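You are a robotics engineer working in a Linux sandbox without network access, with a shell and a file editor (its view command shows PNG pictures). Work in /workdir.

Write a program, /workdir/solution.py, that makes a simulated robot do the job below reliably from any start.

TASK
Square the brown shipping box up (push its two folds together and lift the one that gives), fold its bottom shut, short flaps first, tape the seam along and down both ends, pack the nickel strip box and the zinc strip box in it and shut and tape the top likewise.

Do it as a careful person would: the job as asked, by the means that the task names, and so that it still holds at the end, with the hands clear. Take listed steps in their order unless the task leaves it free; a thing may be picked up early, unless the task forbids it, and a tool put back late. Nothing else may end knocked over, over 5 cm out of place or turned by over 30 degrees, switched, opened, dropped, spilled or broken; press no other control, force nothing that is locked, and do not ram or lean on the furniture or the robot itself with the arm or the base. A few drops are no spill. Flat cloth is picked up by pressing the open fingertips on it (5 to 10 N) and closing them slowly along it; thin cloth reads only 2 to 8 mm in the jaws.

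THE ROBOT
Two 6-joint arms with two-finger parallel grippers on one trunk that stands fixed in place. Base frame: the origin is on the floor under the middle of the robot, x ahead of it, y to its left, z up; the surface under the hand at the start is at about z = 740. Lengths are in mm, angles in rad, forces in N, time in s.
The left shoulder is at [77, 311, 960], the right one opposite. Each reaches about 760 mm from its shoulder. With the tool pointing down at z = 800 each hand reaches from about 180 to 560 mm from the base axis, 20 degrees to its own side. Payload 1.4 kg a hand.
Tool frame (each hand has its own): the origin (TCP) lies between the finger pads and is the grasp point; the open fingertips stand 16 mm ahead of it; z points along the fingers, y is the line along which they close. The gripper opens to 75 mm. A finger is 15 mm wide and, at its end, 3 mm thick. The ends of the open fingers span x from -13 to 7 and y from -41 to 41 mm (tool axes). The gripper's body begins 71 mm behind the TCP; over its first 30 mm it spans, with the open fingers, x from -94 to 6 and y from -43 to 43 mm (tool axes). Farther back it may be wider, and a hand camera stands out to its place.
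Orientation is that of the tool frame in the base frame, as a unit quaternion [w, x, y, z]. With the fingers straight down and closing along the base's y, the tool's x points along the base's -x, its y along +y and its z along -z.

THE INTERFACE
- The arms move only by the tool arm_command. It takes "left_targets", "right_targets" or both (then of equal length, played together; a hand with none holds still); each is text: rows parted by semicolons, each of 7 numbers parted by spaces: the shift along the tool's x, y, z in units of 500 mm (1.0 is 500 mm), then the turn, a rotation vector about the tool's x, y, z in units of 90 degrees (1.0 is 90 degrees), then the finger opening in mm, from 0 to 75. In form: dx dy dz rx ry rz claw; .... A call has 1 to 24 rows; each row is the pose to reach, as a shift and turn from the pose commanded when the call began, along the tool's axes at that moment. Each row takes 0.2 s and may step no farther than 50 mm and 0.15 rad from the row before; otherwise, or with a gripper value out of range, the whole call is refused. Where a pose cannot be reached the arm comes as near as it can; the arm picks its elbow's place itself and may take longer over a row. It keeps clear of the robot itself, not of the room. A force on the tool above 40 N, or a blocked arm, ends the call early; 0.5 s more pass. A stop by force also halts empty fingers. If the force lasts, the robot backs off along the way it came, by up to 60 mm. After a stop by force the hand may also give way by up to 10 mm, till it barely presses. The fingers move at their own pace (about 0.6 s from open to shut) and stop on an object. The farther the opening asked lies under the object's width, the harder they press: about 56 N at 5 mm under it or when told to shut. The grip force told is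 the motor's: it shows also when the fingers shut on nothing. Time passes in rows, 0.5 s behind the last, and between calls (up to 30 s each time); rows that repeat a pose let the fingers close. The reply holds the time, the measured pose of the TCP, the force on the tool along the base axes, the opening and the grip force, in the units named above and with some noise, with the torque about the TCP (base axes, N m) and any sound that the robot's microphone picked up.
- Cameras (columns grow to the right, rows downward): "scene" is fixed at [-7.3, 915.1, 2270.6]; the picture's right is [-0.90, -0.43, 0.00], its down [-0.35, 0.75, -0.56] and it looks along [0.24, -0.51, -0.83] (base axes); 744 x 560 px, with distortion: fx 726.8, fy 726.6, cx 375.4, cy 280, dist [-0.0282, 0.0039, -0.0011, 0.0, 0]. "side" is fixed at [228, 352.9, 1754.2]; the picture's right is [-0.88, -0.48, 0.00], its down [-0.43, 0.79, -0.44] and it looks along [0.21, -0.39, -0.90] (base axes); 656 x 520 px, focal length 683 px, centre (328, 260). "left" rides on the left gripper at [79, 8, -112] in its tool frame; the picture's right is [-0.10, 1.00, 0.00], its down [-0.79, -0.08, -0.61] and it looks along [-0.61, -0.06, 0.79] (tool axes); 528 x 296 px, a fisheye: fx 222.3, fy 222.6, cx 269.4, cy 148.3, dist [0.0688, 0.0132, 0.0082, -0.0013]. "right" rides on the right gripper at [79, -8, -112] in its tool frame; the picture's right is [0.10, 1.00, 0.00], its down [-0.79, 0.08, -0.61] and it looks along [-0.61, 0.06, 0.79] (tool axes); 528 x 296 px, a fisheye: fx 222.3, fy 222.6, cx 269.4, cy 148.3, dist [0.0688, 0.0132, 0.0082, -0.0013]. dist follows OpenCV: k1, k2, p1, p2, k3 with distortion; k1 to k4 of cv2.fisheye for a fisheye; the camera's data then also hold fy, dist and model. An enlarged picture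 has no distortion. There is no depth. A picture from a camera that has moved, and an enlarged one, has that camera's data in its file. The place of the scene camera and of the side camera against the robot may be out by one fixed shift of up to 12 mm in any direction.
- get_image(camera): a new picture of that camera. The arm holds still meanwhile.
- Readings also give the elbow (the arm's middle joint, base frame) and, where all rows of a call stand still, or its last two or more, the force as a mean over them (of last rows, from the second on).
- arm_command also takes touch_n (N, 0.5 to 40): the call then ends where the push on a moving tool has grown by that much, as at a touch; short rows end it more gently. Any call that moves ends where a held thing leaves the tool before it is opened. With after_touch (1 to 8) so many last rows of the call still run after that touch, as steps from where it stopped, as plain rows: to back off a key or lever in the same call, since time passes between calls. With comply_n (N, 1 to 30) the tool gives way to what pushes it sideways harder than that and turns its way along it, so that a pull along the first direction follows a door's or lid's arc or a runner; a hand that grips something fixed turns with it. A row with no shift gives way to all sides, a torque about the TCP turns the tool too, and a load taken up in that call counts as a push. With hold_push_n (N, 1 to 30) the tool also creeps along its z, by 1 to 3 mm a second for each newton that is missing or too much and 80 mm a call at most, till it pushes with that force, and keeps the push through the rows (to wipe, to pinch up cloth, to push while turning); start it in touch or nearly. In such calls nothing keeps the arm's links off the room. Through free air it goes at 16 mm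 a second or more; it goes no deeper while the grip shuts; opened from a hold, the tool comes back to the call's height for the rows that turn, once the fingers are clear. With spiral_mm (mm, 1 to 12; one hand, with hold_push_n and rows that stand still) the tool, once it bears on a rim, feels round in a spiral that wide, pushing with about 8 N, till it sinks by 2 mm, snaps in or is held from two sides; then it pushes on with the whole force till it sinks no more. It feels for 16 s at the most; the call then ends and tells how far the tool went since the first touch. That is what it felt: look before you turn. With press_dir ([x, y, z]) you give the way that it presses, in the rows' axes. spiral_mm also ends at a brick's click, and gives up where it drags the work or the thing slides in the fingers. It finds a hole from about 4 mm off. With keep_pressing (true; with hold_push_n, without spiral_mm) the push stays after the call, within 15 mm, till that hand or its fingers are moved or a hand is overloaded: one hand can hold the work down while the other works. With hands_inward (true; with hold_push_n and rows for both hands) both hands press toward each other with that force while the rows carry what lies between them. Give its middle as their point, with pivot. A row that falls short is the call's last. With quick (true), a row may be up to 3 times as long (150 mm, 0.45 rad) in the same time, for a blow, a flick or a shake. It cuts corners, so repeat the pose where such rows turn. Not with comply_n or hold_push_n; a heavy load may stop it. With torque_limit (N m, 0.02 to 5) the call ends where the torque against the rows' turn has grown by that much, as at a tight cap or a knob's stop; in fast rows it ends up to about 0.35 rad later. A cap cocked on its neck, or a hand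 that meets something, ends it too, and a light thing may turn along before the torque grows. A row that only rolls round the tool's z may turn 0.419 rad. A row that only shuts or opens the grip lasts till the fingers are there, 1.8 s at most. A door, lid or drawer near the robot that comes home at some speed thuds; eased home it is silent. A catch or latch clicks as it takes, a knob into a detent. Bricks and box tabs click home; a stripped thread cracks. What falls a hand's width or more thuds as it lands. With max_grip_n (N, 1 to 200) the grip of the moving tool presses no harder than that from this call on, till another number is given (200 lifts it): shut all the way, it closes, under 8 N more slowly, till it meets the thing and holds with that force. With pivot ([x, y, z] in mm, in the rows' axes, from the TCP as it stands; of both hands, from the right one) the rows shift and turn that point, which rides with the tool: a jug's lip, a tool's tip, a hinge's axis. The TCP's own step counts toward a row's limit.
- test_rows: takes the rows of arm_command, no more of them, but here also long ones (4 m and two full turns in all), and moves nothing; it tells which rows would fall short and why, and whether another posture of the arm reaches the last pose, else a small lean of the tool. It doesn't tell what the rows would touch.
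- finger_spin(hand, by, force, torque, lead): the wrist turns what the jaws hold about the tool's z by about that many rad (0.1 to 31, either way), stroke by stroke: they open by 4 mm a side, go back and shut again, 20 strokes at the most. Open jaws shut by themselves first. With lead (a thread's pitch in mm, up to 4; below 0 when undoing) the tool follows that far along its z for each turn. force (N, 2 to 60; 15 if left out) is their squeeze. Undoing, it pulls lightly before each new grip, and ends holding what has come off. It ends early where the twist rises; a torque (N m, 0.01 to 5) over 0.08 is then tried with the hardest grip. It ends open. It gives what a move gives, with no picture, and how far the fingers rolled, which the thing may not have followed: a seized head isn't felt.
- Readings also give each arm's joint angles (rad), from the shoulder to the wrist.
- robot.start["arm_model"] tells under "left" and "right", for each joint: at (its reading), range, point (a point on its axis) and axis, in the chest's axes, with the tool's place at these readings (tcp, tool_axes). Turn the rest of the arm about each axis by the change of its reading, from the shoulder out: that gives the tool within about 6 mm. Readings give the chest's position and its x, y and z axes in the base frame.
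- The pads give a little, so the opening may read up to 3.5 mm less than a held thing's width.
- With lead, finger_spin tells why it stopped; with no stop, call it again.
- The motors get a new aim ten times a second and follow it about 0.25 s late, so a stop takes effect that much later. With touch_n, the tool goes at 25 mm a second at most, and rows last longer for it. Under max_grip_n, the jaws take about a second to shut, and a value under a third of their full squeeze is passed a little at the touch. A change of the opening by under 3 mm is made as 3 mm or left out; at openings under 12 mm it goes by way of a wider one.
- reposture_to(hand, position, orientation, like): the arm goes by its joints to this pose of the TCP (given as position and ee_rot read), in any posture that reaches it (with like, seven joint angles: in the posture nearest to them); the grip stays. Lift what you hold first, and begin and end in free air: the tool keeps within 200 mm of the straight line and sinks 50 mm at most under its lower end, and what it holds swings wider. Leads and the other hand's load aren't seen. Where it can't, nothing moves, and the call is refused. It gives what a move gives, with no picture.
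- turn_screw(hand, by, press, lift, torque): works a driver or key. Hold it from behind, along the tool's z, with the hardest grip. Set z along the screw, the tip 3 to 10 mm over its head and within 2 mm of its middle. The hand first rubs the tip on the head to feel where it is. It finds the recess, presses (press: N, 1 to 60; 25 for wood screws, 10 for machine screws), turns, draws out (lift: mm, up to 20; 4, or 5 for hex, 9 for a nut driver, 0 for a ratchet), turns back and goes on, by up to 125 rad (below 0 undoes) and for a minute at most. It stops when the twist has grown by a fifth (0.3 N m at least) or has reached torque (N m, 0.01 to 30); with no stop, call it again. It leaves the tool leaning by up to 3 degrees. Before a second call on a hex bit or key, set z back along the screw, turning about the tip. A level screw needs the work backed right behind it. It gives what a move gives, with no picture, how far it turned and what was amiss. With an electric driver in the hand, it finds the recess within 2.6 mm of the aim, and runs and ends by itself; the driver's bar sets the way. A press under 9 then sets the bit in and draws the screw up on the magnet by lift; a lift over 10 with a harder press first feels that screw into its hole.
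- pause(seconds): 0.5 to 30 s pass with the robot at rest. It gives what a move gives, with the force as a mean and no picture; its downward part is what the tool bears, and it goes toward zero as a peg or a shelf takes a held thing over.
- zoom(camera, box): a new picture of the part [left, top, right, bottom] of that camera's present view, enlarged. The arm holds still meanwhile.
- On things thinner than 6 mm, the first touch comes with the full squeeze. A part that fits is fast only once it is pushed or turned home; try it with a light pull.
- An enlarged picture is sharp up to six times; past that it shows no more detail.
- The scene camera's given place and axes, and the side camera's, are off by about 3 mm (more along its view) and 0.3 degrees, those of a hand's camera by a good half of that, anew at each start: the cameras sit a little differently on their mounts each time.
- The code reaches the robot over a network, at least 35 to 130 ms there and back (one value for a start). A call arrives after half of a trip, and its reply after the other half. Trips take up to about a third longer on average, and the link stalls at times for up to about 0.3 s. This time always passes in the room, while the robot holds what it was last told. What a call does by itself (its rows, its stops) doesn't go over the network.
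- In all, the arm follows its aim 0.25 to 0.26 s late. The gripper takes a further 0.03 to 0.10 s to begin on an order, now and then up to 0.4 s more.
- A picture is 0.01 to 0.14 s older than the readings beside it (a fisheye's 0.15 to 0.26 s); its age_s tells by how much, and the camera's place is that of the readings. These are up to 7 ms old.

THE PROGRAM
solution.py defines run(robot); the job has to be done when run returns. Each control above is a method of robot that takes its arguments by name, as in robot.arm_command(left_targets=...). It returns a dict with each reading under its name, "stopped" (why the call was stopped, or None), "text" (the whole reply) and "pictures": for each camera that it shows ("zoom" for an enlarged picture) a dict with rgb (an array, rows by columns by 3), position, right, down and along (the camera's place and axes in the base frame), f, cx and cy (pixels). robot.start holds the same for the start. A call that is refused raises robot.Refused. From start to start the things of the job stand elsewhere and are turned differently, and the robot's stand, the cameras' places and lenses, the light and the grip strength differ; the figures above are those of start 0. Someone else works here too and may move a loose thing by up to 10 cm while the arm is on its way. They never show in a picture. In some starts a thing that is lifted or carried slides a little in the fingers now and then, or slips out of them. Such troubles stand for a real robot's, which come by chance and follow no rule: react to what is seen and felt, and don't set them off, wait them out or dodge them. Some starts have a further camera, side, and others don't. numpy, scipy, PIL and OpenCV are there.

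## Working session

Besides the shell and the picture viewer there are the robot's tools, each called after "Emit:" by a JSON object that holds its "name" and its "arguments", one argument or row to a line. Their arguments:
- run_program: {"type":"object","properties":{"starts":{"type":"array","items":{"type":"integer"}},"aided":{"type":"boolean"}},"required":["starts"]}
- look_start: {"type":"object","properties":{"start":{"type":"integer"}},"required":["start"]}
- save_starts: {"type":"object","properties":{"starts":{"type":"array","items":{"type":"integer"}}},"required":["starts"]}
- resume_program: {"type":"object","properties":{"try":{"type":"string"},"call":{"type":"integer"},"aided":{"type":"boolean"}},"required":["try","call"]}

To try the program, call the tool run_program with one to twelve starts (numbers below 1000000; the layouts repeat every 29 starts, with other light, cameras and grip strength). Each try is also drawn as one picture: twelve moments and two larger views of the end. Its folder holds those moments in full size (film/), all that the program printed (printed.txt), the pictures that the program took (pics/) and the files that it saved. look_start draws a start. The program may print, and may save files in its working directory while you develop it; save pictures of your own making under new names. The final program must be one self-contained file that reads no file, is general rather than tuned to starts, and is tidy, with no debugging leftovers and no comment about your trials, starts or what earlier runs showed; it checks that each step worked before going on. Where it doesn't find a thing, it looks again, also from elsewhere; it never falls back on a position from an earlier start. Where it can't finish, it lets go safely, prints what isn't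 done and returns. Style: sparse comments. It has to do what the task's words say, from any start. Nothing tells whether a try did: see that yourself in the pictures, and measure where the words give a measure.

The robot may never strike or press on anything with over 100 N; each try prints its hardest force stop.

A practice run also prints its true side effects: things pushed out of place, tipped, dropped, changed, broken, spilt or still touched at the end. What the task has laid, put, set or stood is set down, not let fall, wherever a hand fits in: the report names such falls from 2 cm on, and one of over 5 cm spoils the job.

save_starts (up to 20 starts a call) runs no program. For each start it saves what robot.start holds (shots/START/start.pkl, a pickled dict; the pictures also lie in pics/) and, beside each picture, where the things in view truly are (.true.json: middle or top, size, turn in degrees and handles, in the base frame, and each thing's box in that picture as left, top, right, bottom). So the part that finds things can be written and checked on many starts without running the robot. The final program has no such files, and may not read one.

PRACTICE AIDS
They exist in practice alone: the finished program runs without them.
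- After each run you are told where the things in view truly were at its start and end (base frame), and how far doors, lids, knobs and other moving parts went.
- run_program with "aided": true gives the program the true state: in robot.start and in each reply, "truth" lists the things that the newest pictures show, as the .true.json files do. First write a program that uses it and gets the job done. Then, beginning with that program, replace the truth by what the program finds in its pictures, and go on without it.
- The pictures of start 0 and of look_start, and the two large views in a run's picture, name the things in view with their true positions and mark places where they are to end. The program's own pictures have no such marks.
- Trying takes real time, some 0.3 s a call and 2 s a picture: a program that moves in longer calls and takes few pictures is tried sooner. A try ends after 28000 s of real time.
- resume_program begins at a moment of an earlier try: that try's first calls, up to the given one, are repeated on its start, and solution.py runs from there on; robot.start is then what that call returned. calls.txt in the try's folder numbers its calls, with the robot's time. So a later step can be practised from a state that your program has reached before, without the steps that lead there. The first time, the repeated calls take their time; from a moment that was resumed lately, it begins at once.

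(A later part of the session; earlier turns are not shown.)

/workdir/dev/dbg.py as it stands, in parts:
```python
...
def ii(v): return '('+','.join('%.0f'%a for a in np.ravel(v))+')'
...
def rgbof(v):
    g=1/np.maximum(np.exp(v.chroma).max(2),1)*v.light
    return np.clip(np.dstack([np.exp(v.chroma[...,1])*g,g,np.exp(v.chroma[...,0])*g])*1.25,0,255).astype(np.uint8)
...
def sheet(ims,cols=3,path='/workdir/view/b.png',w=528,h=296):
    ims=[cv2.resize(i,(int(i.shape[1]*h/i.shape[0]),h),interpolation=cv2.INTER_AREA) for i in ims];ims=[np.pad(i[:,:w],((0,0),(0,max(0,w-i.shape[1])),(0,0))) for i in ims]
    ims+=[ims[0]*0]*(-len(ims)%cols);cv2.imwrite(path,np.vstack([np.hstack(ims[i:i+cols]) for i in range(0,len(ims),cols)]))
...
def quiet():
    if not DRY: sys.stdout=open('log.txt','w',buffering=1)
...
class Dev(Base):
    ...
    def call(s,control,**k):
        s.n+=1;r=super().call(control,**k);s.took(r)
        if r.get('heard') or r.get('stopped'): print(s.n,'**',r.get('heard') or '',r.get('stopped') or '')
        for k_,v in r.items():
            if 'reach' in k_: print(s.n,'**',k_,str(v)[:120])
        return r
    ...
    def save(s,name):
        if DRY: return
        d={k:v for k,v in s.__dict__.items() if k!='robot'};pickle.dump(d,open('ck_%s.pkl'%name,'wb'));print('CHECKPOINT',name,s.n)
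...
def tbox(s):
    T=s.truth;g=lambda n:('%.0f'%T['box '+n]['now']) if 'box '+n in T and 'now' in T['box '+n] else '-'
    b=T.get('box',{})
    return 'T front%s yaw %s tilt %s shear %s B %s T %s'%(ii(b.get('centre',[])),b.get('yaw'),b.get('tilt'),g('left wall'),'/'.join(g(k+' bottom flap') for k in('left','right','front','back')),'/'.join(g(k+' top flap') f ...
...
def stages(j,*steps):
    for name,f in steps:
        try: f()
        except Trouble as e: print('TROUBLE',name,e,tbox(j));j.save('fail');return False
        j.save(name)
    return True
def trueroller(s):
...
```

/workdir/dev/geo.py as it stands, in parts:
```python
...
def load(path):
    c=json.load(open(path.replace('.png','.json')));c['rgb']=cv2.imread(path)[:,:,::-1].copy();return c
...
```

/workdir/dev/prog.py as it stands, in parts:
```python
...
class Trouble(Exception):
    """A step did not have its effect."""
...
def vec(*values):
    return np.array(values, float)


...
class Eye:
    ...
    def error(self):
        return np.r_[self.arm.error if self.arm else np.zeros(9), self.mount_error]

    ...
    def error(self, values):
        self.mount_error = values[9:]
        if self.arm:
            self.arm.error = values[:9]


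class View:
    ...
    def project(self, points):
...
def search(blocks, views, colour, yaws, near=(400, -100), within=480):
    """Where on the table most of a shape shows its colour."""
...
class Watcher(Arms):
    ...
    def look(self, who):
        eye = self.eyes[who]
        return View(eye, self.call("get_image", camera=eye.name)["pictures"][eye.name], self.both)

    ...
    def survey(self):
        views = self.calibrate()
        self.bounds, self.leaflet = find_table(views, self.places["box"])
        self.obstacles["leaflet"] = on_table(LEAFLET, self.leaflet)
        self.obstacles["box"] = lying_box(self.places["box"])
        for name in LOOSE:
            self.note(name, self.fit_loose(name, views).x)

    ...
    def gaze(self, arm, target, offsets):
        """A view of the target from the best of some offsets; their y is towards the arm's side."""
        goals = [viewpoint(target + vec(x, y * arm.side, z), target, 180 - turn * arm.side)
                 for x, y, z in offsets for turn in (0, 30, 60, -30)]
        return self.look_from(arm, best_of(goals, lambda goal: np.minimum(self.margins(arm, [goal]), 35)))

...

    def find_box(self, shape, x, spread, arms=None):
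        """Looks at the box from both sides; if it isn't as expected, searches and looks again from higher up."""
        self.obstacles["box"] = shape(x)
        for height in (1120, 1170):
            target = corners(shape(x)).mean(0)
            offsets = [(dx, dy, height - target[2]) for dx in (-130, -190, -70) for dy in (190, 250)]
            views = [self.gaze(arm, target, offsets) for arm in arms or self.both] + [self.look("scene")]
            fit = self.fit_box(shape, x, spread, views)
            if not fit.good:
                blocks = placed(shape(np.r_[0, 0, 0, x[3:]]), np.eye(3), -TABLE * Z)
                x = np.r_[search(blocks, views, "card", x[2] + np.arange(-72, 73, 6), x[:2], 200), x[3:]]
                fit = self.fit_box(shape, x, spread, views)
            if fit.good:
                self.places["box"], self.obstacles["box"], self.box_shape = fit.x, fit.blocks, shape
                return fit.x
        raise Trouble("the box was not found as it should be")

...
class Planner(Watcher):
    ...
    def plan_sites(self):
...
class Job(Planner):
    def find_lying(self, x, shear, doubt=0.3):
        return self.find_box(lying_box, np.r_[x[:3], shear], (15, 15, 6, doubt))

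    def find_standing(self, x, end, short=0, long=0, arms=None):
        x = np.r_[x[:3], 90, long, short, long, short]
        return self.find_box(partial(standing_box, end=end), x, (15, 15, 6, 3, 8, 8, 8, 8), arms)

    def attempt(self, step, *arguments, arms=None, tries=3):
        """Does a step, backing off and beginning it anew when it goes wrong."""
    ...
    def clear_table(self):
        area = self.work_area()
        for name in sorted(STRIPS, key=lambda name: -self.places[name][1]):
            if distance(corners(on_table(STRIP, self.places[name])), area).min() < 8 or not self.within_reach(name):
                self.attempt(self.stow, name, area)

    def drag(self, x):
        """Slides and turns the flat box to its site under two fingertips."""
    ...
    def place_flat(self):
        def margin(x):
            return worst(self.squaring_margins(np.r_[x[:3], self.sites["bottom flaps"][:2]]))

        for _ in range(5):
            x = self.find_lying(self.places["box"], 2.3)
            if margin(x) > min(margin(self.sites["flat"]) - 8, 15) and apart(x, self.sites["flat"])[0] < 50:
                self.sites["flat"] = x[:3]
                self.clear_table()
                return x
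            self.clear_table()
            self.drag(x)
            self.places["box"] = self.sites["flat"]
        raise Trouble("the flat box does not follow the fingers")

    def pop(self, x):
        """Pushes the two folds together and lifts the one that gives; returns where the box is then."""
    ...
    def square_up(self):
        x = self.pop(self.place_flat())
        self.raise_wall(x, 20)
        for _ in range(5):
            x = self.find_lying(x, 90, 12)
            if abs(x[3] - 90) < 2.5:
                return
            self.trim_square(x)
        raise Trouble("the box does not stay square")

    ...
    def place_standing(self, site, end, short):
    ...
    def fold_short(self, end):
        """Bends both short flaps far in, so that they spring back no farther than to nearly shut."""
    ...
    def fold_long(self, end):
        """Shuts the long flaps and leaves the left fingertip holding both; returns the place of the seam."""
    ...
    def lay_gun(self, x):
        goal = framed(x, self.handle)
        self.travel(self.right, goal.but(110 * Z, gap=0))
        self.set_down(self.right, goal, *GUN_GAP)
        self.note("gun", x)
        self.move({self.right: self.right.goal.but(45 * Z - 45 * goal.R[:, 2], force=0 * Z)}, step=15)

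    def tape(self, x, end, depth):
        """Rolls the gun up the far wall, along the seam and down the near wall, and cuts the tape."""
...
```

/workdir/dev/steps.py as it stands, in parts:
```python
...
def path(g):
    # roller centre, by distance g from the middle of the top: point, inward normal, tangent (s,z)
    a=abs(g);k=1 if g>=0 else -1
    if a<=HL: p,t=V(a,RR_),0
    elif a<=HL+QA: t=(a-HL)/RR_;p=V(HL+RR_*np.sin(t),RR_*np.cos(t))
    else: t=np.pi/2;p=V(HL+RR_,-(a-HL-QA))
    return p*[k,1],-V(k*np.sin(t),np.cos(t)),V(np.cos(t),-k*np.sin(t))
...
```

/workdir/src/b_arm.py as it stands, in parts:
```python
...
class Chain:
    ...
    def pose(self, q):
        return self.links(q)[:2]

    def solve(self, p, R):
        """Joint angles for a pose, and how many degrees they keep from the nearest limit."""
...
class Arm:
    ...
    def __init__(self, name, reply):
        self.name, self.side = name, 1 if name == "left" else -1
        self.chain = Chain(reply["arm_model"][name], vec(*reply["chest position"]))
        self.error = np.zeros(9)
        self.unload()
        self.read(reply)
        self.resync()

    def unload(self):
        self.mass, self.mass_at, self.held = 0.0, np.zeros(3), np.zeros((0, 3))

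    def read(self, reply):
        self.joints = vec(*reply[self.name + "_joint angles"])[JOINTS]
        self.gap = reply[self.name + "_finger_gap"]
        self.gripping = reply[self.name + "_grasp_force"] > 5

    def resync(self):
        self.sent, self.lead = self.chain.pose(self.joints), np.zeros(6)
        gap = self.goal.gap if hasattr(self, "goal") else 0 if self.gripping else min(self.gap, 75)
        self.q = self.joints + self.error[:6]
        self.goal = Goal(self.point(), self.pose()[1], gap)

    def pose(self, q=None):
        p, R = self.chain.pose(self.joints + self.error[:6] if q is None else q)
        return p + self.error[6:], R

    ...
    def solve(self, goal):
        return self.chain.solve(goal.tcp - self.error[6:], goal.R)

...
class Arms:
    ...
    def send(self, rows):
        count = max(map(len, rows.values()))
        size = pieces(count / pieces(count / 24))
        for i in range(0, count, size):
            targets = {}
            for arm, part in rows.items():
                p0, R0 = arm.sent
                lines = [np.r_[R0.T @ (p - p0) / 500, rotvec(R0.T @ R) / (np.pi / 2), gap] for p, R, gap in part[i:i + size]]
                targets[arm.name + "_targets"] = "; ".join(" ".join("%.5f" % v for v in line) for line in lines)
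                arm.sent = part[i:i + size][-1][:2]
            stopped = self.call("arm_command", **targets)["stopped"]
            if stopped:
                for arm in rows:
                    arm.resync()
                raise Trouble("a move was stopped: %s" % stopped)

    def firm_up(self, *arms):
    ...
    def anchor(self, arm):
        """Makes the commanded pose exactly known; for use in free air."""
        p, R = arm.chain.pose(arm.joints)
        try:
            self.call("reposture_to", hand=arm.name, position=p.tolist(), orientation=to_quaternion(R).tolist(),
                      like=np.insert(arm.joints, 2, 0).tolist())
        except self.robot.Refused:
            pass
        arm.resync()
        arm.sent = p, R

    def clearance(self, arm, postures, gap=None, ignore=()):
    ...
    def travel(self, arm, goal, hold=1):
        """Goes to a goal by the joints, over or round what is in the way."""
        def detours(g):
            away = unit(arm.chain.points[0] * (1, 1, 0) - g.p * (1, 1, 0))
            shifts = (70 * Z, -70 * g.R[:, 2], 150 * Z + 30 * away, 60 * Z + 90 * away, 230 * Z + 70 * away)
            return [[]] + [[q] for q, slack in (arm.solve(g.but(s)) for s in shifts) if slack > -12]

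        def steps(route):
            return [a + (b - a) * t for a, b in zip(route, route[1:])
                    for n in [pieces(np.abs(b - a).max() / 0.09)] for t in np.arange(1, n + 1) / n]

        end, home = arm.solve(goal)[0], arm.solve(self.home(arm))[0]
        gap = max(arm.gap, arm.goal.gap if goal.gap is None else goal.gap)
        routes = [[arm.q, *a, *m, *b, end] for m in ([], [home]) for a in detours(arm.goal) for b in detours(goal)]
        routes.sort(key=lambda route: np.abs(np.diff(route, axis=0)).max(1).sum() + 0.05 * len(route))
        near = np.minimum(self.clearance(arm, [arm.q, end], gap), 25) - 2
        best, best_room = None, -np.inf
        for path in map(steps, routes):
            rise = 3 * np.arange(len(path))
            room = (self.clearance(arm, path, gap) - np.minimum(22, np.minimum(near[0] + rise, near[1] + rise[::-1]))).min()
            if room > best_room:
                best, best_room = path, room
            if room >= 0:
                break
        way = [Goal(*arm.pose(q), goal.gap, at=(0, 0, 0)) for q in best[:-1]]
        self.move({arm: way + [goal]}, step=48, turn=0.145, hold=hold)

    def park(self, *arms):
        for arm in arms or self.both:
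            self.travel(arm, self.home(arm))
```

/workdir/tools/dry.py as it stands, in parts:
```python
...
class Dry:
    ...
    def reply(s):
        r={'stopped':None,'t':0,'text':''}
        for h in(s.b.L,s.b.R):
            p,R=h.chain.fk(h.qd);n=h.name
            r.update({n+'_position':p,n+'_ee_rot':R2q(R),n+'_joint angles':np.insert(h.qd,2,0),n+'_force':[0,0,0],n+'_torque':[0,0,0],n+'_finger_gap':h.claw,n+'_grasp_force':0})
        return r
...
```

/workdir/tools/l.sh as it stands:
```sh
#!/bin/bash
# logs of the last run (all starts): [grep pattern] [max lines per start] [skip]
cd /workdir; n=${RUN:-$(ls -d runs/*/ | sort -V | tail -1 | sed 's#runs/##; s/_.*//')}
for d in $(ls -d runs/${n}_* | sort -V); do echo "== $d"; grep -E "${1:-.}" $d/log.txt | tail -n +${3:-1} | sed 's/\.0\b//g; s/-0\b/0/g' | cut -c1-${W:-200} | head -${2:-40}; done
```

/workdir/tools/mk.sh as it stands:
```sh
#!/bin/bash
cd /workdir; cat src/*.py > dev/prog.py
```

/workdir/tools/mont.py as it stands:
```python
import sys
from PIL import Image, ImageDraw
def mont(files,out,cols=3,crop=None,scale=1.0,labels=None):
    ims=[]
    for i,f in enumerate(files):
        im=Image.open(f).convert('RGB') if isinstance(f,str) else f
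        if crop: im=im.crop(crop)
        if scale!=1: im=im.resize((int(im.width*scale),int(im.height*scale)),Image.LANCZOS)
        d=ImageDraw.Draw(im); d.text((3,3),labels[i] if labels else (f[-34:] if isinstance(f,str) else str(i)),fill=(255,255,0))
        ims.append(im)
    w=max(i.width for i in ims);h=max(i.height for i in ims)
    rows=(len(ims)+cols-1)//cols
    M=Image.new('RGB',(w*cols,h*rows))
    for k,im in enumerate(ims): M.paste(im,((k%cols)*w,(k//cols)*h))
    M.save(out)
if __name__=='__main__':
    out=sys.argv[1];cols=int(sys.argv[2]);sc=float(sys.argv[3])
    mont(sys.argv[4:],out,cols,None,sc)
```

```bash
cd /workdir && W=150 tools/l.sh "^[0-9]+ (box|drag|down|pop|short|shift|retry|\*\*)|TROU|CHECK|T front|slack" 60
```

```text
== runs/070_start1
CHECKPOINT survey 40
45 box (294.5,-14,23.5,2) 0.96 374 (1.5,2.1,1.4)
     T front(293,-8,742) yaw -67 tilt 0 shear 2 B 0/0/0/0 T 0/0/0/0
50 retry the zinc strip box has been moved
67 down (1.2,0,11.5) (0.6,0.1,0)
82 down (1.1,0.6,3.1) (0.3,0.2,0)
85 drag [[0 15 0] [0 15 0]] [33.1 35]
93 dragged (3.6,1.1,4.6) (0.3,4.1,7.1) (0.7,0.9,-4) (0.2,6,-4)
99 box (371.6,87.2,8.8,2) 1.00 427 (1.7,2.5,1.8)
     T front(368,91,742) yaw -81 tilt 0 shear 2 B 0/0/0/0 T 0/0/0/0
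111 down (-11.2,5.8,2.6) (0.2,1.4,0)
CHECKPOINT flat 114
119 box (371.4,86.9,9,2) 1.00 433 (2.1,2.2,2)
     T front(368,91,742) yaw -81 tilt 0 shear 2 B 0/0/0/0 T 0/0/0/0
133 down (-12.2,5.4,0.7) (0.2,1.5,0)
149 pop 1.67 108 -228.3 (-4.9,101.9,6.2) (1.1,-224.1,34.5)
161 box (375.1,68.1,17.7,91.2) 0.89 411 (1.2,1.9,2.5)
     T front(371,66,742) yaw -73 tilt 0 shear 91 B 1/0/0/-1 T 0/0/0/0
CHECKPOINT square 161
162 ** right hand out of reach, approached as far as the arm can row 14 (row 14: the arm would meet the other arm; short by 4 mm and 0.07 rad)
166 ** right hand out of reach, approached as far as the arm can row 1 (row 1: the arm would meet the other arm; short by 13 mm and 0.017 rad)
TROUBLE stand the right hand does not hold what it should T front(371,66,742) yaw -73 tilt 0 shear 91 B 1/0/0/-1 T 0/0/0/0
CHECKPOINT fail 168
== runs/070_start3
CHECKPOINT survey 40
45 box (379.6,-134.9,87.4,2.4) 0.99 331 (0.7,1.5,0.5)
     T front(379,-132,742) yaw -3 tilt 0 shear 2 B 0/-/0/0 T 0/0/0/0
50 retry the zinc strip box has been moved
66 down (0.6,2.7,-3.7) (0,0.3,0)
81 down (-1.3,4.4,-5.1) (0.1,0.1,0)
84 drag [[20 15 15] [20 15 15]] [30 29.1]
93 dragged (1.7,-3.2,2.8) (21.2,-8.4,7.6) (0.3,0.5,-4) (0.7,4.4,-4)
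99 box (384.5,-112.7,4.3,2.6) 0.99 362 (0.8,1.5,0.4)
     T front(382,-111,742) yaw -85 tilt 0 shear 2 B 0/-/0/0 T 0/0/0/0
99 drag [[0 15 0] [0 15 0]] [35 35]
107 dragged (3.6,-3.6,1.5) (12.7,-9.4,6) (0,1.1,-4) (-1.6,3.9,-4)
113 box (390.7,-98.1,-5,2.6) 0.99 407 (0.7,2.1,0.5)
     T front(388,-96,742) yaw -95 tilt 0 shear 2 B 0/-/0/0 T 0/0/0/0
CHECKPOINT flat 113
118 box (390.5,-98.3,-5,2.5) 0.97 406 (1.7,1.6,0.4)
     T front(388,-96,742) yaw -95 tilt 0 shear 2 B 0/-/0/0 T 0/0/0/0
131 pop 1.50 117.6 -222.4 (-3.6,110,2.3) (-6.6,-215.4,35.7)
143 box (393.4,-86.9,-3.1,89.9) 0.90 381 (0.9,1.3,0.9)
     T front(391,-87,742) yaw -93 tilt 0 shear 90 B 0/0/0/0 T 0/0/0/0
CHECKPOINT square 143
159 box (343.1,-106,80.6,86.6,0.9,0.5,0.6,0.4) 0.76 312 (1.6,1.7,0.5)
     T front(272,-88,856) yaw -99 tilt 90 shear 86 B 0/0/0/0 T 0/0/1/0
CHECKPOINT stand 159
167 short (-32.3,63.2,-49.3) (-39.5,-73.8,-43.6)
CHECKPOINT short 170
175 box (348.6,-109.9,81.9,88,-1.6,80,0.5,79.2) 0.81 307 (0.9,1.3,0.7)
     T front(275,-95,856) yaw -98 tilt 90 shear 88 B 86/87/-1/-1 T 0/0/0/1
175 shift right [1 0 -3.4 15] 30.8
187 ** right hand out of reach, approached as far as the arm can row 10 (row 10: joint 4 at its end (1 is at the shoulder); short by 10 mm and 0.052 r
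189 box (396.4,-177.6,-1.5,87.1,-1.2,79.5,-2,81.4) 0.72 319 (0.8,1.5,0.8)
     T front(399,-105,856) yaw 178 tilt 90 shear 87 B 85/87/-1/-1 T 0/0/0/1
189 shift right [-1 0 -3.4 30] 80.8
TROUBLE turn the right hand does not hold what it should T front(399,-105,856) yaw 178 tilt 90 shear 87 B 85/87/-1/-1 T 0/0/0/1
CHECKPOINT fail 195
```

```bash
cd /workdir && grep -n -i "reach\|anchor\|resync\|sync" dev/mot2.py dev/mot.py | cut -c1-220; W=150 tools/l.sh "zinc" 5; sed -n '/def send/,/def /p' dev/mot2.py | head -40
```

```text
dev/mot2.py:26:        s.mass=0;s.com=V(0,0,0);s.sync()
dev/mot2.py:28:    def sync(s):
dev/mot2.py:32:        if e>2 or a>.02: warn('UNREACHABLE '+s.name,e,ii(p),'%.2f'%a,ii(np.degrees(q)))
dev/mot2.py:52:        h.sync();h.cp=V(*p);h.cR=R.copy();h.gp=V(*p);h.gR=R.copy();h.qd=h.chain.ik(h.gp,R,h.q)[0]
dev/mot2.py:85:            ex={a:b for a,b in r.items() if not a.startswith(('left','right','chest','stop')) or 'reach' in a}
dev/mot2.py:89:                for h in rows: h.sync()
dev/mot2.py:111:    if e>1: print('   jmove unreachable',e,a)
dev/mot.py:15:        s.name=name;s.chain=Chain(MODEL[name]);s.read(r);s.sync();s.claw=float(np.clip(round(s.gap),0,75))
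dev/mot.py:20:    def sync(s): s.cp=s.p.copy();s.cR=s.R.copy()
dev/mot.py:60:                if e>2 or a>.02: print('   UNREACHABLE',h.name,p,'%.0f %.2f'%(e,a),q);break
dev/mot.py:73:                for h in rows: h.sync()
== runs/070_start1
40 zinc (370.1,177,134.3) 0.54 154
48 zinc (371.5,180.3,127.2) 0.84 114
50 zinc (371.5,180.3,127.2) 0.00 0
50 retry the zinc strip box has been moved
54 zinc (382.8,184.8,134.4) 0.10 13
== runs/070_start3
40 zinc (504.2,96.9,38.9) 0.76 276
48 zinc (504.8,98.1,38.1) 0.96 102
50 zinc (500.8,88.3,35) 0.26 15
50 retry the zinc strip box has been moved
54 zinc (509.1,106.8,35.4) 0.06 7
```

```bash
cd /workdir && sed -n 40,56p dev/mot2.py; ls runs/070_start1/pics | grep -v json | sed -n 15,30p | tr '\n' ' '; python3 tools/mont.py view/b.png 2 1 runs/070_start1/pics/0{49,50,51}_left.png runs/070_start3/pics/0{49,50,51}_left.png 2>&1 | tail -1; grep -E "^ *(49|50|51)\b" runs/070_start1/calls.txt | cut -c1-100
```

```text
        if ov>0: warn('CLIPPED '+s.name,ov,ii(p),ii(np.degrees(qc)))
        return s.chain.fk(np.clip(qc,s.chain.lo+.005,s.chain.hi-.005))
    def __str__(s):
        return f"{s.name[0]} p{ii(s.p)} e{ii(s.p-s.gp)} eR{ii(np.degrees(rv(s.R@s.gR.T)))} f{ii(s.f)} gap{s.gap:.0f} q{ii(np.degrees(s.q))}"
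def W(p=None,R=None,c=None,F=None,at=None): return dict(p=p,R=R,c=c,F=F,at=at)
def T(p,R,c=None,F=None,at=(0,0,16)): return W(V(*p)-R@V(*at),R,c,F,at)
class Bot2(Bot):
    def __init__(s,robot):
        s.robot=robot;s.r=robot.start;s.L=Arm('left',s.r);s.R=Arm('right',s.r);s.truth={};s.n=0;s.take(s.r);s.verbose=True;s.cams=dict(s.r.get('pictures',{}))
    def repost(s,h,p,R,q=None):
        k={} if q is None else {'like':[float(v) for v in np.insert(q,2,0)]}
        r=s.call('reposture_to',hand=h.name,position=[float(v) for v in p],orientation=[float(v) for v in R2q(R)],**k)
        h.sync();h.cp=V(*p);h.cR=R.copy();h.gp=V(*p);h.gR=R.copy();h.qd=h.chain.ik(h.gp,R,h.q)[0]
        print(s.n,'repost',r['stopped'] or '',h)
    def move(s,left=None,right=None,step=35,turn=0.1,hold=1,tag='',**k):
        paths={h:(w if isinstance(w,list) else [w]) for h,w in((s.L,left),(s.R,right)) if w is not None}
        m=max(len(w) for w in paths.values());rows={h:[] for h in paths}
029_right.png 031_right.png 034_right.png 038_right.png 040_right.png 042_right.png 046_right.png 049_scene.png 052_left.png 054_right.png 055_scene.png 057_left.png 058_scene.png 060_left.png 064_left.png 065_scene.png FileNotFoundError: [Errno 2] No such file or directory: 'runs/070_start1/pics/049_left.png'
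49 100.6 s arm_command
50 100.6 s get_image
51 102.4 s arm_command
```

```bash
cd /workdir && ls runs/070_start1/pics | grep -v json | sed -n 30,40p | tr '\n' ' '; python3 tools/mont.py view/b.png 2 1 runs/070_start1/pics/0{57,60,64}_left.png runs/070_start3/pics/060_left.png
```

```text
065_scene.png 067_left.png 068_scene.png 070_left.png 087_left.png 088_scene.png 090_left.png 106_left.png 107_right.png 108_scene.png 115_left.png 
```

View /workdir/view/b.png

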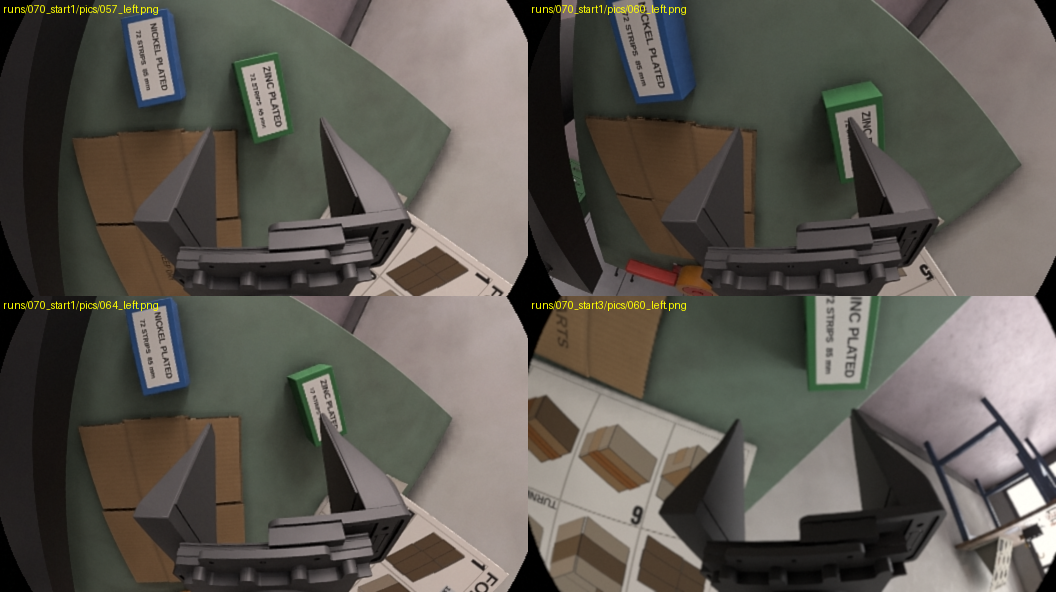

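```bash
cd /workdir && cat > tools/sub.py <<'E'
import glob
def sub(a,b,n=1):
    fs=[f for f in glob.glob('/workdir/src/*.py') if a in open(f).read()]
    assert len(fs)==1,(a,fs)
    s=open(fs[0]).read();assert s.count(a)==n,(a,s.count(a));open(fs[0],'w').write(s.replace(a,b))
def redef(name,text):
    import re
    for f in glob.glob('/workdir/src/*.py'):
        s=open(f).read();m=re.search(r'^( *)def %s\(.*?(?=\n+\1(?:def |@)|\n\n\n\S|\n*\Z)'%name,s,re.S|re.M)
        if m:
            open(f,'w').write(s[:m.start()]+text.strip('\n')+s[m.end():]);return
    assert 0,name
E
python3 - <<'E'
import sys;sys.path.insert(0,'tools')
from sub import *
sub('''        self.read(reply)
        self.resync()

''','''        self.read(reply)
        self.resync()
        self.sent, self.adrift = self.chain.pose(self.joints), True

''')
sub('''        self.sent, self.lead = self.chain.pose(self.joints), np.zeros(6)
        gap = self.goal.gap if hasattr(self, "goal") else 0 if self.gripping else min(self.gap, 75)
        self.q = self.joints + self.error[:6]
''','''        gap = self.goal.gap if hasattr(self, "goal") else 75
        self.q, self.lead = self.joints + self.error[:6], np.zeros(6)
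''')
sub('''        self.gripping = reply[self.name + "_grasp_force"] > 5
''','')
sub('''            stopped = self.call("arm_command", **targets)["stopped"]
            if stopped:
                for arm in rows:
                    arm.resync()
                raise Trouble("a move was stopped: %s" % stopped)
''','''            reply = self.call("arm_command", **targets)
            for arm in rows:
                arm.adrift |= any(key.startswith(arm.name) and "reach" in key for key in reply)
                if reply["stopped"]:
                    arm.sent, arm.adrift = arm.chain.pose(arm.joints), True
                    arm.resync()
            if reply["stopped"]:
                raise Trouble("a move was stopped: %s" % reply["stopped"])
''')
sub('''        except self.robot.Refused:
            pass
        arm.resync()
        arm.sent = p, R
''','''        except self.robot.Refused:
            return
        arm.resync()
        arm.sent, arm.adrift = (p, R), False
''')
sub('''        end, home = arm.solve(goal)[0]''','''        if arm.adrift:
            self.anchor(arm)
        end, home = arm.solve(goal)[0]''')
sub('''            views = [self.gaze(arm, target, offsets) for arm in arms or self.both] + [self.look("scene")]
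''','''            views = [self.gaze(arm, target, offsets) for arm in self.both]
            self.park()
            views.append(self.look("scene"))
''')
sub('def find_box(self, shape, x, spread, arms=None):','def find_box(self, shape, x, spread):')
sub('short=0, long=0, arms=None):','short=0, long=0):')
sub('(15, 15, 6, 3, 8, 8, 8, 8), arms)','(15, 15, 6, 3, 8, 8, 8, 8))')
sub('''        for _ in range(5):
            x = self.find_lying(self.places["box"], 2.3)
''','''        for _ in range(5):
            x = self.find_lying(self.places["box"], 2.3)
''')
sub('''        x = self.pop(self.place_flat())''','''        x = self.pop(self.places["box"])''')
sub('''            self.clear_table()
            self.drag(x)
''','''            self.clear_table()
            self.park(self.left)
            self.drag(x)
''')
E
grep -n "reach" runs/070_start1/calls.txt | head -3; tools/mk.sh
cat > solution.py <<'E'
import sys;sys.path.insert(0,'/workdir/dev')
from dbg import *
def run(robot):
    quiet();j=Dev(robot)
    def long(): j.seam=j.fold_long('bottom')
    def gun(): j.lay=j.attempt(j.take_gun,j.sites['bottom'][3],arms=[j.right])
    stages(j,('survey',lambda:(j.survey(),j.plan_sites(),print({k:ii(v) for k,v in j.sites.items()}))),('flat',j.place_flat),('square',j.square_up),('stand',j.stand_up),('short',lambda:j.fold_short('bottom')),('turn',lambda:j.place_standing(j.sites['bottom'],'bottom',80)),
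     ('long',long),('gun',gun),('tape',lambda:j.tape(j.seam,'bottom',j.sites['bottom'][4])),('lay',lambda:j.lay_gun(j.lay)))
E
python3 - <<'E'
s=open('/workdir/dev/dbg.py').read()
s=s.replace("if 'reach' in k_: print(s.n,'**',k_,str(v)[:120])","if 'reach' in k_: print(s.n,'**',repr(k_),str(v)[:120])")
s=s.replace("        except Trouble as e: print('TROUBLE',name,e,tbox(j));j.save('fail');return False","        except Trouble as e: print('TROUBLE',name,e,tbox(j));j.save('fail');return False\n        except Exception:\n            import traceback;print('TROUBLE CRASH',traceback.format_exc()[-700:]);j.save('fail');return False")
open('/workdir/dev/dbg.py','w').write(s)
E
```

```text
(no output)
```

Emit:
{"name": "run_program", "arguments": {
  "starts": [1,3],
  "aided": true
}}

```text
start 1: the program ran to its end; ended at 487 s after 232 calls; force stops 0; side effects: ct carton back bottom is still touched; ct carton front bottom is still touched; picture: runs/071_start1/film.png
truly, at the start (base frame, mm): brown shipping box middle [293.0, -8.0, 742.0], turned -67.0 degrees; nickel strip box middle [236.0, 174.0, 758.0], turned -59.0 degrees; brown shipping box inside top [257.0, -24.0, 813.0], turned -67.0 degrees; zinc strip box middle [372.0, 180.0, 758.0], turned -52.0 degrees; brown shipping box left wall middle [282.0, 19.0, 748.0], turned to 2.0 degrees (shut 90.0, open 0.0); brown shipping box left bottom flap middle [210.0, -11.0, 748.0], turned to 0.0 degrees (shut 90.0, open 0.0); brown shipping box front bottom flap middle [219.0, -40.0, 742.0], turned to 0.0 degrees (shut 90.0, open 0.0); brown shipping box back wall middle [349.0, -137.0, 751.0], turned to 178.0 degrees (shut 90.0, open 0.0); brown shipping box back bottom flap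 middle [274.0, -169.0, 751.0], turned to 0.0 degrees (shut 90.0, open 0.0); brown shipping box left top flap middle [353.0, 50.0, 748.0], turned to 0.0 degrees (shut 90.0, open 0.0); brown shipping box front top flap middle [368.0, 24.0, 742.0], turned to 0.0 degrees (shut 90.0, open 0.0); brown shipping box right wall middle [361.0, -165.0, 744.0], turned to 2.0 degrees (shut 90.0, open 0.0); brown shipping box right bottom flap middle [289.0, -195.0, 744.0], turned to -0.0 degrees (shut 90.0, open 0.0); brown shipping box back top flap middle [423.0, -105.0, 751.0], turned to 0.0 degrees (shut 90.0, open 0.0); brown shipping box right top flap middle [432.0, -134.0, 744.0], turned to -0.0 degrees (shut 90.0, open 0.0); red tape gun middle [375.0, -344.0, 769.0], turned 6.0 degrees
truly, at the end (base frame, mm): brown shipping box middle [386.0, -67.0, 856.0], turned -177.0 degrees; nickel strip box middle [228.0, 129.0, 758.0], turned -86.0 degrees; brown shipping box inside top [389.0, -138.0, 896.0], turned -177.0 degrees; zinc strip box middle [529.0, 228.0, 758.0], turned 90.0 degrees; brown shipping box right bottom flap middle [322.0, -142.0, 898.0], turned to 90.1 degrees (shut 90.0, open 0.0); brown shipping box right wall middle [286.0, -143.0, 856.0], turned to 89.0 degrees (shut 90.0, open 0.0); brown shipping box back bottom flap middle [389.0, -175.0, 902.0], turned to 90.3 degrees (shut 90.0, open 0.0); brown shipping box front bottom flap middle [388.0, -102.0, 906.0], turned to 83.0 degrees (shut 90.0, open 0.0); brown shipping box back wall middle [390.0, -210.0, 856.0], turned to 91.0 degrees (shut 90.0, open 0.0); red tape gun middle [375.0, -344.0, 769.0], turned 6.0 degrees; brown shipping box left bottom flap middle [454.0, -135.0, 898.0], turned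 to 90.1 degrees (shut 90.0, open 0.0); brown shipping box right top flap middle [287.0, -143.0, 779.0], turned to -0.0 degrees (shut 90.0, open 0.0); brown shipping box back top flap middle [390.0, -212.0, 775.0], turned to -1.9 degrees (shut 90.0, open 0.0); brown shipping box front top flap middle [386.0, -69.0, 775.0], turned to 3.5 degrees (shut 90.0, open 0.0); brown shipping box left wall middle [490.0, -134.0, 856.0], turned to 89.0 degrees (shut 90.0, open 0.0); brown shipping box left top flap middle [490.0, -134.0, 779.0], turned to 0.0 degrees (shut 90.0, open 0.0)
truly, parts that move: brown shipping box left wall turns from 90 (shut) to 0 (open) degrees: 2 at the start, 2 to 135 on the way, 89 at the end; brown shipping box left bottom flap turns from 90 (shut) to 0 (open) degrees: 0 at the start, 0 to 142.2 on the way, 90.1 at the end; brown shipping box front bottom flap turns from 90 (shut) to 0 (open) degrees: 0 at the start, -0.8 to 90.3 on the way, 83 at the end; brown shipping box back wall turns from 90 (shut) to 0 (open) degrees: 178 at the start, 45 to 178 on the way, 91 at the end; brown shipping box back bottom flap turns from 90 (shut) to 0 (open) degrees: 0 at the start, -2.8 to 90.4 on the way, 90.3 at the end; brown shipping box left top flap turns from 90 (shut) to 0 (open) degrees: 0 at the start, 0 to 0 on the way, 0 at the end; brown shipping box front top flap turns from 90 (shut) to 0 (open) degrees: 0 at the start, 0 to 4.9 on the way, 3.5 at the end; brown shipping box right wall turns from 90 (shut) to 0 (open) degrees: 2 at the start, 2 to 135 on the way, 89 at the end

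start 3: the program ran to its end; ended at 650 s after 444 calls; force stops 0; side effects: none; picture: runs/071_start3/film.png
truly, at the start (base frame, mm): brown shipping box middle [379.0, -132.0, 742.0], turned -3.0 degrees; nickel strip box middle [305.0, 58.0, 758.0], turned -115.0 degrees; brown shipping box inside top [377.0, -171.0, 813.0], turned -3.0 degrees; zinc strip box middle [501.0, 96.0, 758.0], turned 38.0 degrees; brown shipping box left bottom flap middle [345.0, -207.0, 748.0], turned to 0.0 degrees (shut 90.0, open 0.0); brown shipping box left wall middle [349.0, -130.0, 748.0], turned to 2.0 degrees (shut 90.0, open 0.0); brown shipping box front bottom flap middle [375.0, -213.0, 742.0], turned to 0.0 degrees (shut 90.0, open 0.0); brown shipping box left top flap middle [353.0, -53.0, 748.0], turned to 0.0 degrees (shut 90.0, open 0.0); brown shipping box front top flap middle [383.0, -50.0, 742.0], turned to 0.0 degrees (shut 90.0, open 0.0); brown shipping box back wall middle [518.0, -139.0, 751.0], turned to 178.0 degrees (shut 90.0, open 0.0); brown shipping box back bottom flap middle [514.0, -220.0, 751.0], turned to 0.0 degrees (shut 90.0, open 0.0); brown shipping box back top flap middle [523.0, -57.0, 751.0], turned to 0.0 degrees (shut 90.0, open 0.0); brown shipping box right top flap middle [552.0, -63.0, 744.0], turned to -0.0 degrees (shut 90.0, open 0.0); box leaflet middle [733.0, -82.0, 873.0], turned -90.0 degrees; red tape gun middle [496.0, -489.0, 769.0], turned -3.0 degrees
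truly, at the end (base frame, mm): brown shipping box middle [407.0, -96.0, 856.0], turned -178.0 degrees; nickel strip box middle [304.0, 139.0, 758.0], turned 180.0 degrees; brown shipping box inside top [409.0, -168.0, 896.0], turned -178.0 degrees; zinc strip box middle [502.0, 161.0, 758.0], turned 0.0 degrees; brown shipping box front bottom flap middle [408.0, -132.0, 902.0], turned to 90.3 degrees (shut 90.0, open 0.0); brown shipping box right bottom flap middle [342.0, -171.0, 898.0], turned to 90.0 degrees (shut 90.0, open 0.0); brown shipping box left bottom flap middle [474.0, -166.0, 898.0], turned to 90.0 degrees (shut 90.0, open 0.0); brown shipping box back bottom flap middle [408.0, -204.0, 902.0], turned to 89.7 degrees (shut 90.0, open 0.0); red tape gun middle [511.0, -494.0, 769.0], turned -4.0 degrees; brown shipping box right wall middle [306.0, -171.0, 856.0], turned to 88.9 degrees (shut 90.0, open 0.0); brown shipping box left wall middle [510.0, -165.0, 856.0], turned to 88.9 degrees (shut 90.0, open 0.0); brown shipping box back wall middle [409.0, -240.0, 856.0], turned to 91.1 degrees (shut 90.0, open 0.0); brown shipping box front top flap middle [407.0, -97.0, 775.0], turned to 0.9 degrees (shut 90.0, open 0.0); brown shipping box right top flap middle [306.0, -171.0, 779.0], turned to 0.0 degrees (shut 90.0, open 0.0); brown shipping box left top flap middle [510.0, -165.0, 779.0], turned to 0.0 degrees (shut 90.0, open 0.0); brown shipping box back top flap middle [409.0, -240.0, 775.0], turned to -0.1 degrees (shut 90.0, open 0.0)
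truly, parts that move: brown shipping box left bottom flap turns from 90 (shut) to 0 (open) degrees: 0 at the start, 0 to 142.4 on the way, 90 at the end; brown shipping box left wall turns from 90 (shut) to 0 (open) degrees: 2 at the start, 2 to 135 on the way, 88.9 at the end; brown shipping box front bottom flap turns from 90 (shut) to 0 (open) degrees: 0 at the start, -1 to 90.3 on the way, 90.3 at the end; brown shipping box left top flap turns from 90 (shut) to 0 (open) degrees: 0 at the start, 0 to 0 on the way, 0 at the end; brown shipping box front top flap turns from 90 (shut) to 0 (open) degrees: 0 at the start, 0 to 2.9 on the way, 0.9 at the end; brown shipping box back wall turns from 90 (shut) to 0 (open) degrees: 178 at the start, 45 to 178 on the way, 91.1 at the end; brown shipping box back bottom flap turns from 90 (shut) to 0 (open) degrees: 0 at the start, -2 to 90.4 on the way, 89.7 at the end; brown shipping box back top flap turns from 90 (shut) to 0 (open) degrees: 0 at the start, -1.7 to 1.5 on the way, -0.1 at the end
```

```bash
cd /workdir && W=150 tools/l.sh "^[0-9]+ (box|drag|down|pop|short|shift|retry|long|wait|shut|held|at gun|roll|cut|\*\*)|TROU|CHECK|T front|slack|Error" 80
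```

```text
== runs/071_start1
CHECKPOINT survey 42
49 box (294.5,-14.6,23.4,2.1) 0.95 331 (1.2,1.9,1.3)
     T front(293,-8,742) yaw -67 tilt 0 shear 2 B 0/0/0/0 T 0/0/0/0
62 down (-4.5,0.5,-1.3) (0.4,0.2,0)
77 down (1,0.1,1) (1,0.1,0)
81 drag [[0 15 0] [0 15 0]] [32.1 35]
89 dragged (-1.9,0.2,3.1) (-1.6,-4.8,6.5) (1.1,0.2,-4) (0.2,3.6,-4)
97 box (384.8,85.4,6.8,2.1) 0.99 361 (1.3,2.1,0.9)
     T front(381,89,742) yaw -83 tilt 0 shear 2 B 0/0/0/0 T 0/0/0/0
109 down (-2.9,2.3,7.5) (0.3,0.4,0)
CHECKPOINT flat 112
125 pop 1.51 111.8 -223.2 (-11.4,106.8,1.8) (5.3,-217.3,32.8)
139 box (386.1,81,7.5,90.2) 0.90 327 (1.5,2,1.4)
     T front(383,81,742) yaw -82 tilt 0 shear 90 B 0/0/0/0 T 0/0/0/0
CHECKPOINT square 139
158 box (323.7,-41.1,95.6,86.7,4,3.4,0.1,3.9) 0.74 325 (1.9,1.5,0.6)
     T front(249,-43,856) yaw -85 tilt 90 shear 87 B 0/0/0/0 T 0/0/1/0
CHECKPOINT stand 158
166 short (-39.2,69.7,-45.2) (-40.4,-68.9,-43.6)
CHECKPOINT short 169
176 box (331.2,-41.7,95.9,87.8,2.2,81.5,-1.4,80.5) 0.78 316 (1.8,1.1,1.6)
     T front(255,-45,856) yaw -84 tilt 90 shear 88 B 85/86/0/0 T 0/0/0/1
176 shift right [1 0 3.1 15] 30.1
192 box (393.1,-145.9,3.8,87.2,0.3,80,1.6,80) 0.85 301 (2.2,1.6,2.6)
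     T front(386,-70,856) yaw -177 tilt 90 shear 88 B 85/86/-1/0 T 0/0/0/1
CHECKPOINT turn 192
199 long (52.8,-49.4)
201 shut (-2.6,19.2,0.3) (-5.1,-17.7,0.5)
204 held (-70.2,-10.2,-1.8)
CHECKPOINT long 204
211 ** 'right hand out of reach, approached as far as the arm can' row 2 (row 2: the arm would meet the robot's body; short by 14 mm and 0 rad)
211 at gun (-42.9,-3.4,49.8)
212 retry the right hand does not hold what it should
221 ** 'right hand out of reach, approached as far as the arm can' row 2 (row 2: the arm would meet the robot's body; short by 15 mm and 0 rad)
221 at gun (-42.8,-3.5,51.1)
222 retry the right hand does not hold what it should
231 ** 'right hand out of reach, approached as far as the arm can' row 2 (row 2: the arm would meet the robot's body; short by 15 mm and 0 rad)
231 at gun (-42.2,-2.5,50.8)
TROUBLE gun the right hand does not hold what it should T front(386,-67,856) yaw -177 tilt 90 shear 89 B 90/90/83/90 T 0/0/4/-2
CHECKPOINT fail 232
== runs/071_start3
CHECKPOINT survey 42
49 box (379.9,-133.7,87.5,2.6) 0.97 388 (0.9,1.4,1.5)
     T front(379,-132,742) yaw -3 tilt 0 shear 2 B 0/-/0/0 T 0/0/0/0
61 down (-3.4,2.2,2.4) (0.3,0.1,0)
76 down (-2,4.4,0.7) (0,0.5,0)
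80 drag [[20 15 15] [20 15 15]] [30 29.9]
89 dragged (0.5,1.6,4.4) (23.3,-6.4,7.9) (0.5,-1.4,-4) (-1.2,3,-4)
97 box (383.1,-102.3,0.3,2.6) 0.98 383 (0.9,1.5,0.5)
     T front(380,-101,742) yaw -90 tilt 0 shear 2 B 0/-/0/0 T 0/0/0/0
98 drag [[0 15 0] [0 15 0]] [35 35]
106 dragged (2.7,-4.5,6.1) (6.1,-4.8,2.8) (0.7,0.7,-4) (-1,2.4,-4)
114 box (396.3,-93.7,-10.1,2.6) 0.99 415 (0.9,1.8,0.5)
     T front(394,-92,742) yaw -100 tilt 0 shear 2 B 0/-/0/0 T 0/0/0/0
CHECKPOINT flat 114
127 pop 1.48 111.5 -225.6 (-9.5,105.2,3.1) (-2,-221.1,31.2)
141 box (403,-77.8,-8.3,90.2) 0.89 393 (0.8,1.3,1.2)
     T front(401,-78,742) yaw -99 tilt 0 shear 90 B 0/0/0/0 T 0/0/0/0
CHECKPOINT square 141
159 box (348.7,-104.3,80,87.9,1.5,-1.1,0.3,0.3) 0.75 355 (1.1,1.6,0.9)
     T front(277,-87,856) yaw -100 tilt 90 shear 87 B 0/0/0/0 T 0/0/1/0
CHECKPOINT stand 159
167 short (-37.8,69.4,-46.9) (-38.4,-67.9,-43.7)
CHECKPOINT short 170
177 box (356,-107.2,80.7,89,0,80,1.2,78.8) 0.82 368 (1,1.3,0.9)
     T front(282,-92,856) yaw -100 tilt 90 shear 88 B 86/86/0/0 T 0/0/0/1
177 shift right [1 0 -3.9 15] 30.7
193 box (395.3,-178.2,-3.5,88,-1.1,79,0.9,80) 0.80 339 (1,1.2,1.3)
     T front(399,-104,856) yaw 176 tilt 90 shear 88 B 86/86/-1/0 T 0/0/0/1
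CHECKPOINT turn 193
200 long (49.8,-51.1)
202 shut (-1.3,18.1,0.6) (-2.9,-18,1.4)
205 held (-71.8,-11.1,-2.3)
CHECKPOINT long 205
212 at gun (0.1,0.1,0.5)
CHECKPOINT gun 214
219 roller (124.4,2.7,-39) true(122,-5,-40) turn(0.3,-1,-1.5) box(-3,7,-1)
223 roll -178.5 3.8 5.7 0 true(116,-5,-52) turn(1.1,-1.2,0.3) box(-3,7,-1)
232 roll -176.7 5.9 5.5 2.46 true(117,-3,-49) turn(-1,-1,0.5) box(-4,7,-1)
233 ** rip 
241 roll -144.6 4.7 7.2 1.58 true(116,-6,-19) turn(0.6,-1.2,0.5) box(-4,7,-1)
243 ** rip 
250 roll -112.5 12.8 5.2 1.28 true(109,6,8) turn(0.7,0.8,0.2) box(-2,7,0)
252 ** rip 
259 roll -84.4 0.65 5.6 0.75 true(85,-8,13) turn(0.2,0.5,0.3) box(-2,7,0)
261 ** rip 
264 ** rip 
268 roll -55.1 1.21 4.9 0.11 true(55,-7,13) turn(0.9,0.7,0.3) box(-2,7,0)
269 ** rip 
277 roll -35.3 0.65 5.1 0.62 true(37,-10,13) turn(0.2,0.9,0.1) box(-2,7,0)
281 ** rip 
283 ** rip 
288 roll -3.9 0.55 3.9 0.28 true(6,-10,13) turn(0.9,-1.1,0.3) box(-4,7,-1)
290 ** rip 
294 ** rip 
297 roll 21 -2.59 3.1 0.38 true(-19,-14,14) turn(0.1,0.7,0.6) box(-4,7,-1)
302 ** rip 
306 roll 42.2 0.61 3.1 0.05 true(-39,-13,13) turn(0.5,0.8,0.3) box(-4,7,-1)
310 ** rip 
315 roll 68.9 0.44 4.8 0.37 true(-65,-14,14) turn(0.1,-1,0.4) box(-4,7,-1)
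317 ** rip 
321 ** rip 
324 roll 93.9 8 4 0.80 true(-86,-8,13) turn(2.3,-1.9,0.4) box(-4,7,-1)
326 ** rip 
329 ** rip 
330 ** rip 
333 roll 93.9 4.5 4.4 -1.00 true(-86,-11,14) turn(0.7,-1.3,0.2) box(-4,7,-1)
334 ** rip 
335 ** rip 
342 roll 103.9 5 2.75 -1.00 true(-97,-12,13) turn(0.6,-1.5,0.3) box(-4,7,-1)
  ! slack -11 right (273,-171,872) (-43,-37,160,88,19,-8)
347 ** snap, rip 
347 ** 'right hand out of reach, approached as far as the arm can' row 7 (row 7: the arm would meet the robot's body; short by 7 mm and 0.035 rad)
351 roll 141.5 6.3 8 0.50 true(-116,10,-21) turn(0.1,0.3,0.7) box(14,9,5)
353 ** rip 
360 roll 110.3 11.7 -8 0.31 true(-135,13,22) turn(0.7,0.3,0.4) box(14,9,5)
369 roll 118.5 12.4 -8 1.58 true(-146,13,10) turn(0.1,0.3,0.1) box(14,9,5)
378 roll 128.7 8.9 -8 3.2 true(-154,8,-10) turn(0.4,0.1,0.5) box(14,9,5)
  ! slack -13 right (275,-171,892) (-40,-43,155,88,18,1)
384 ** rip 
387 roll 144.7 -15.6 8 2.45 true(-116,-12,-26) turn(-2.3,1.2,0.1) box(14,9,5)
```

```bash
cd /workdir && ls runs/071_start3/probe* | wc -l; cat > tools/probes.py <<'E'
import sys;sys.path.insert(0,'/workdir/dev')
from dbg import *
F=sorted(glob.glob('/workdir/runs/%s/probe_*.pkl'%sys.argv[1]));ims=[]
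for i in map(int,sys.argv[2:]):
    V,pose,grip,P,G,b,x,h=pickle.load(open(F[i],'rb'))
    for v in V:
        im=rgbof(v)
        if v.eye.name=='scene':
            c=v.project(vec(x[0],x[1]-60,900)[None])[0].astype(int);im=im[max(c[1]-85,0):c[1]+85,c[0]-150:c[0]+150]
        ims.append(im)
sheet(ims,3)
E
python3 tools/probes.py 071_start3 0 4 7 10 13
```

```text
24
```

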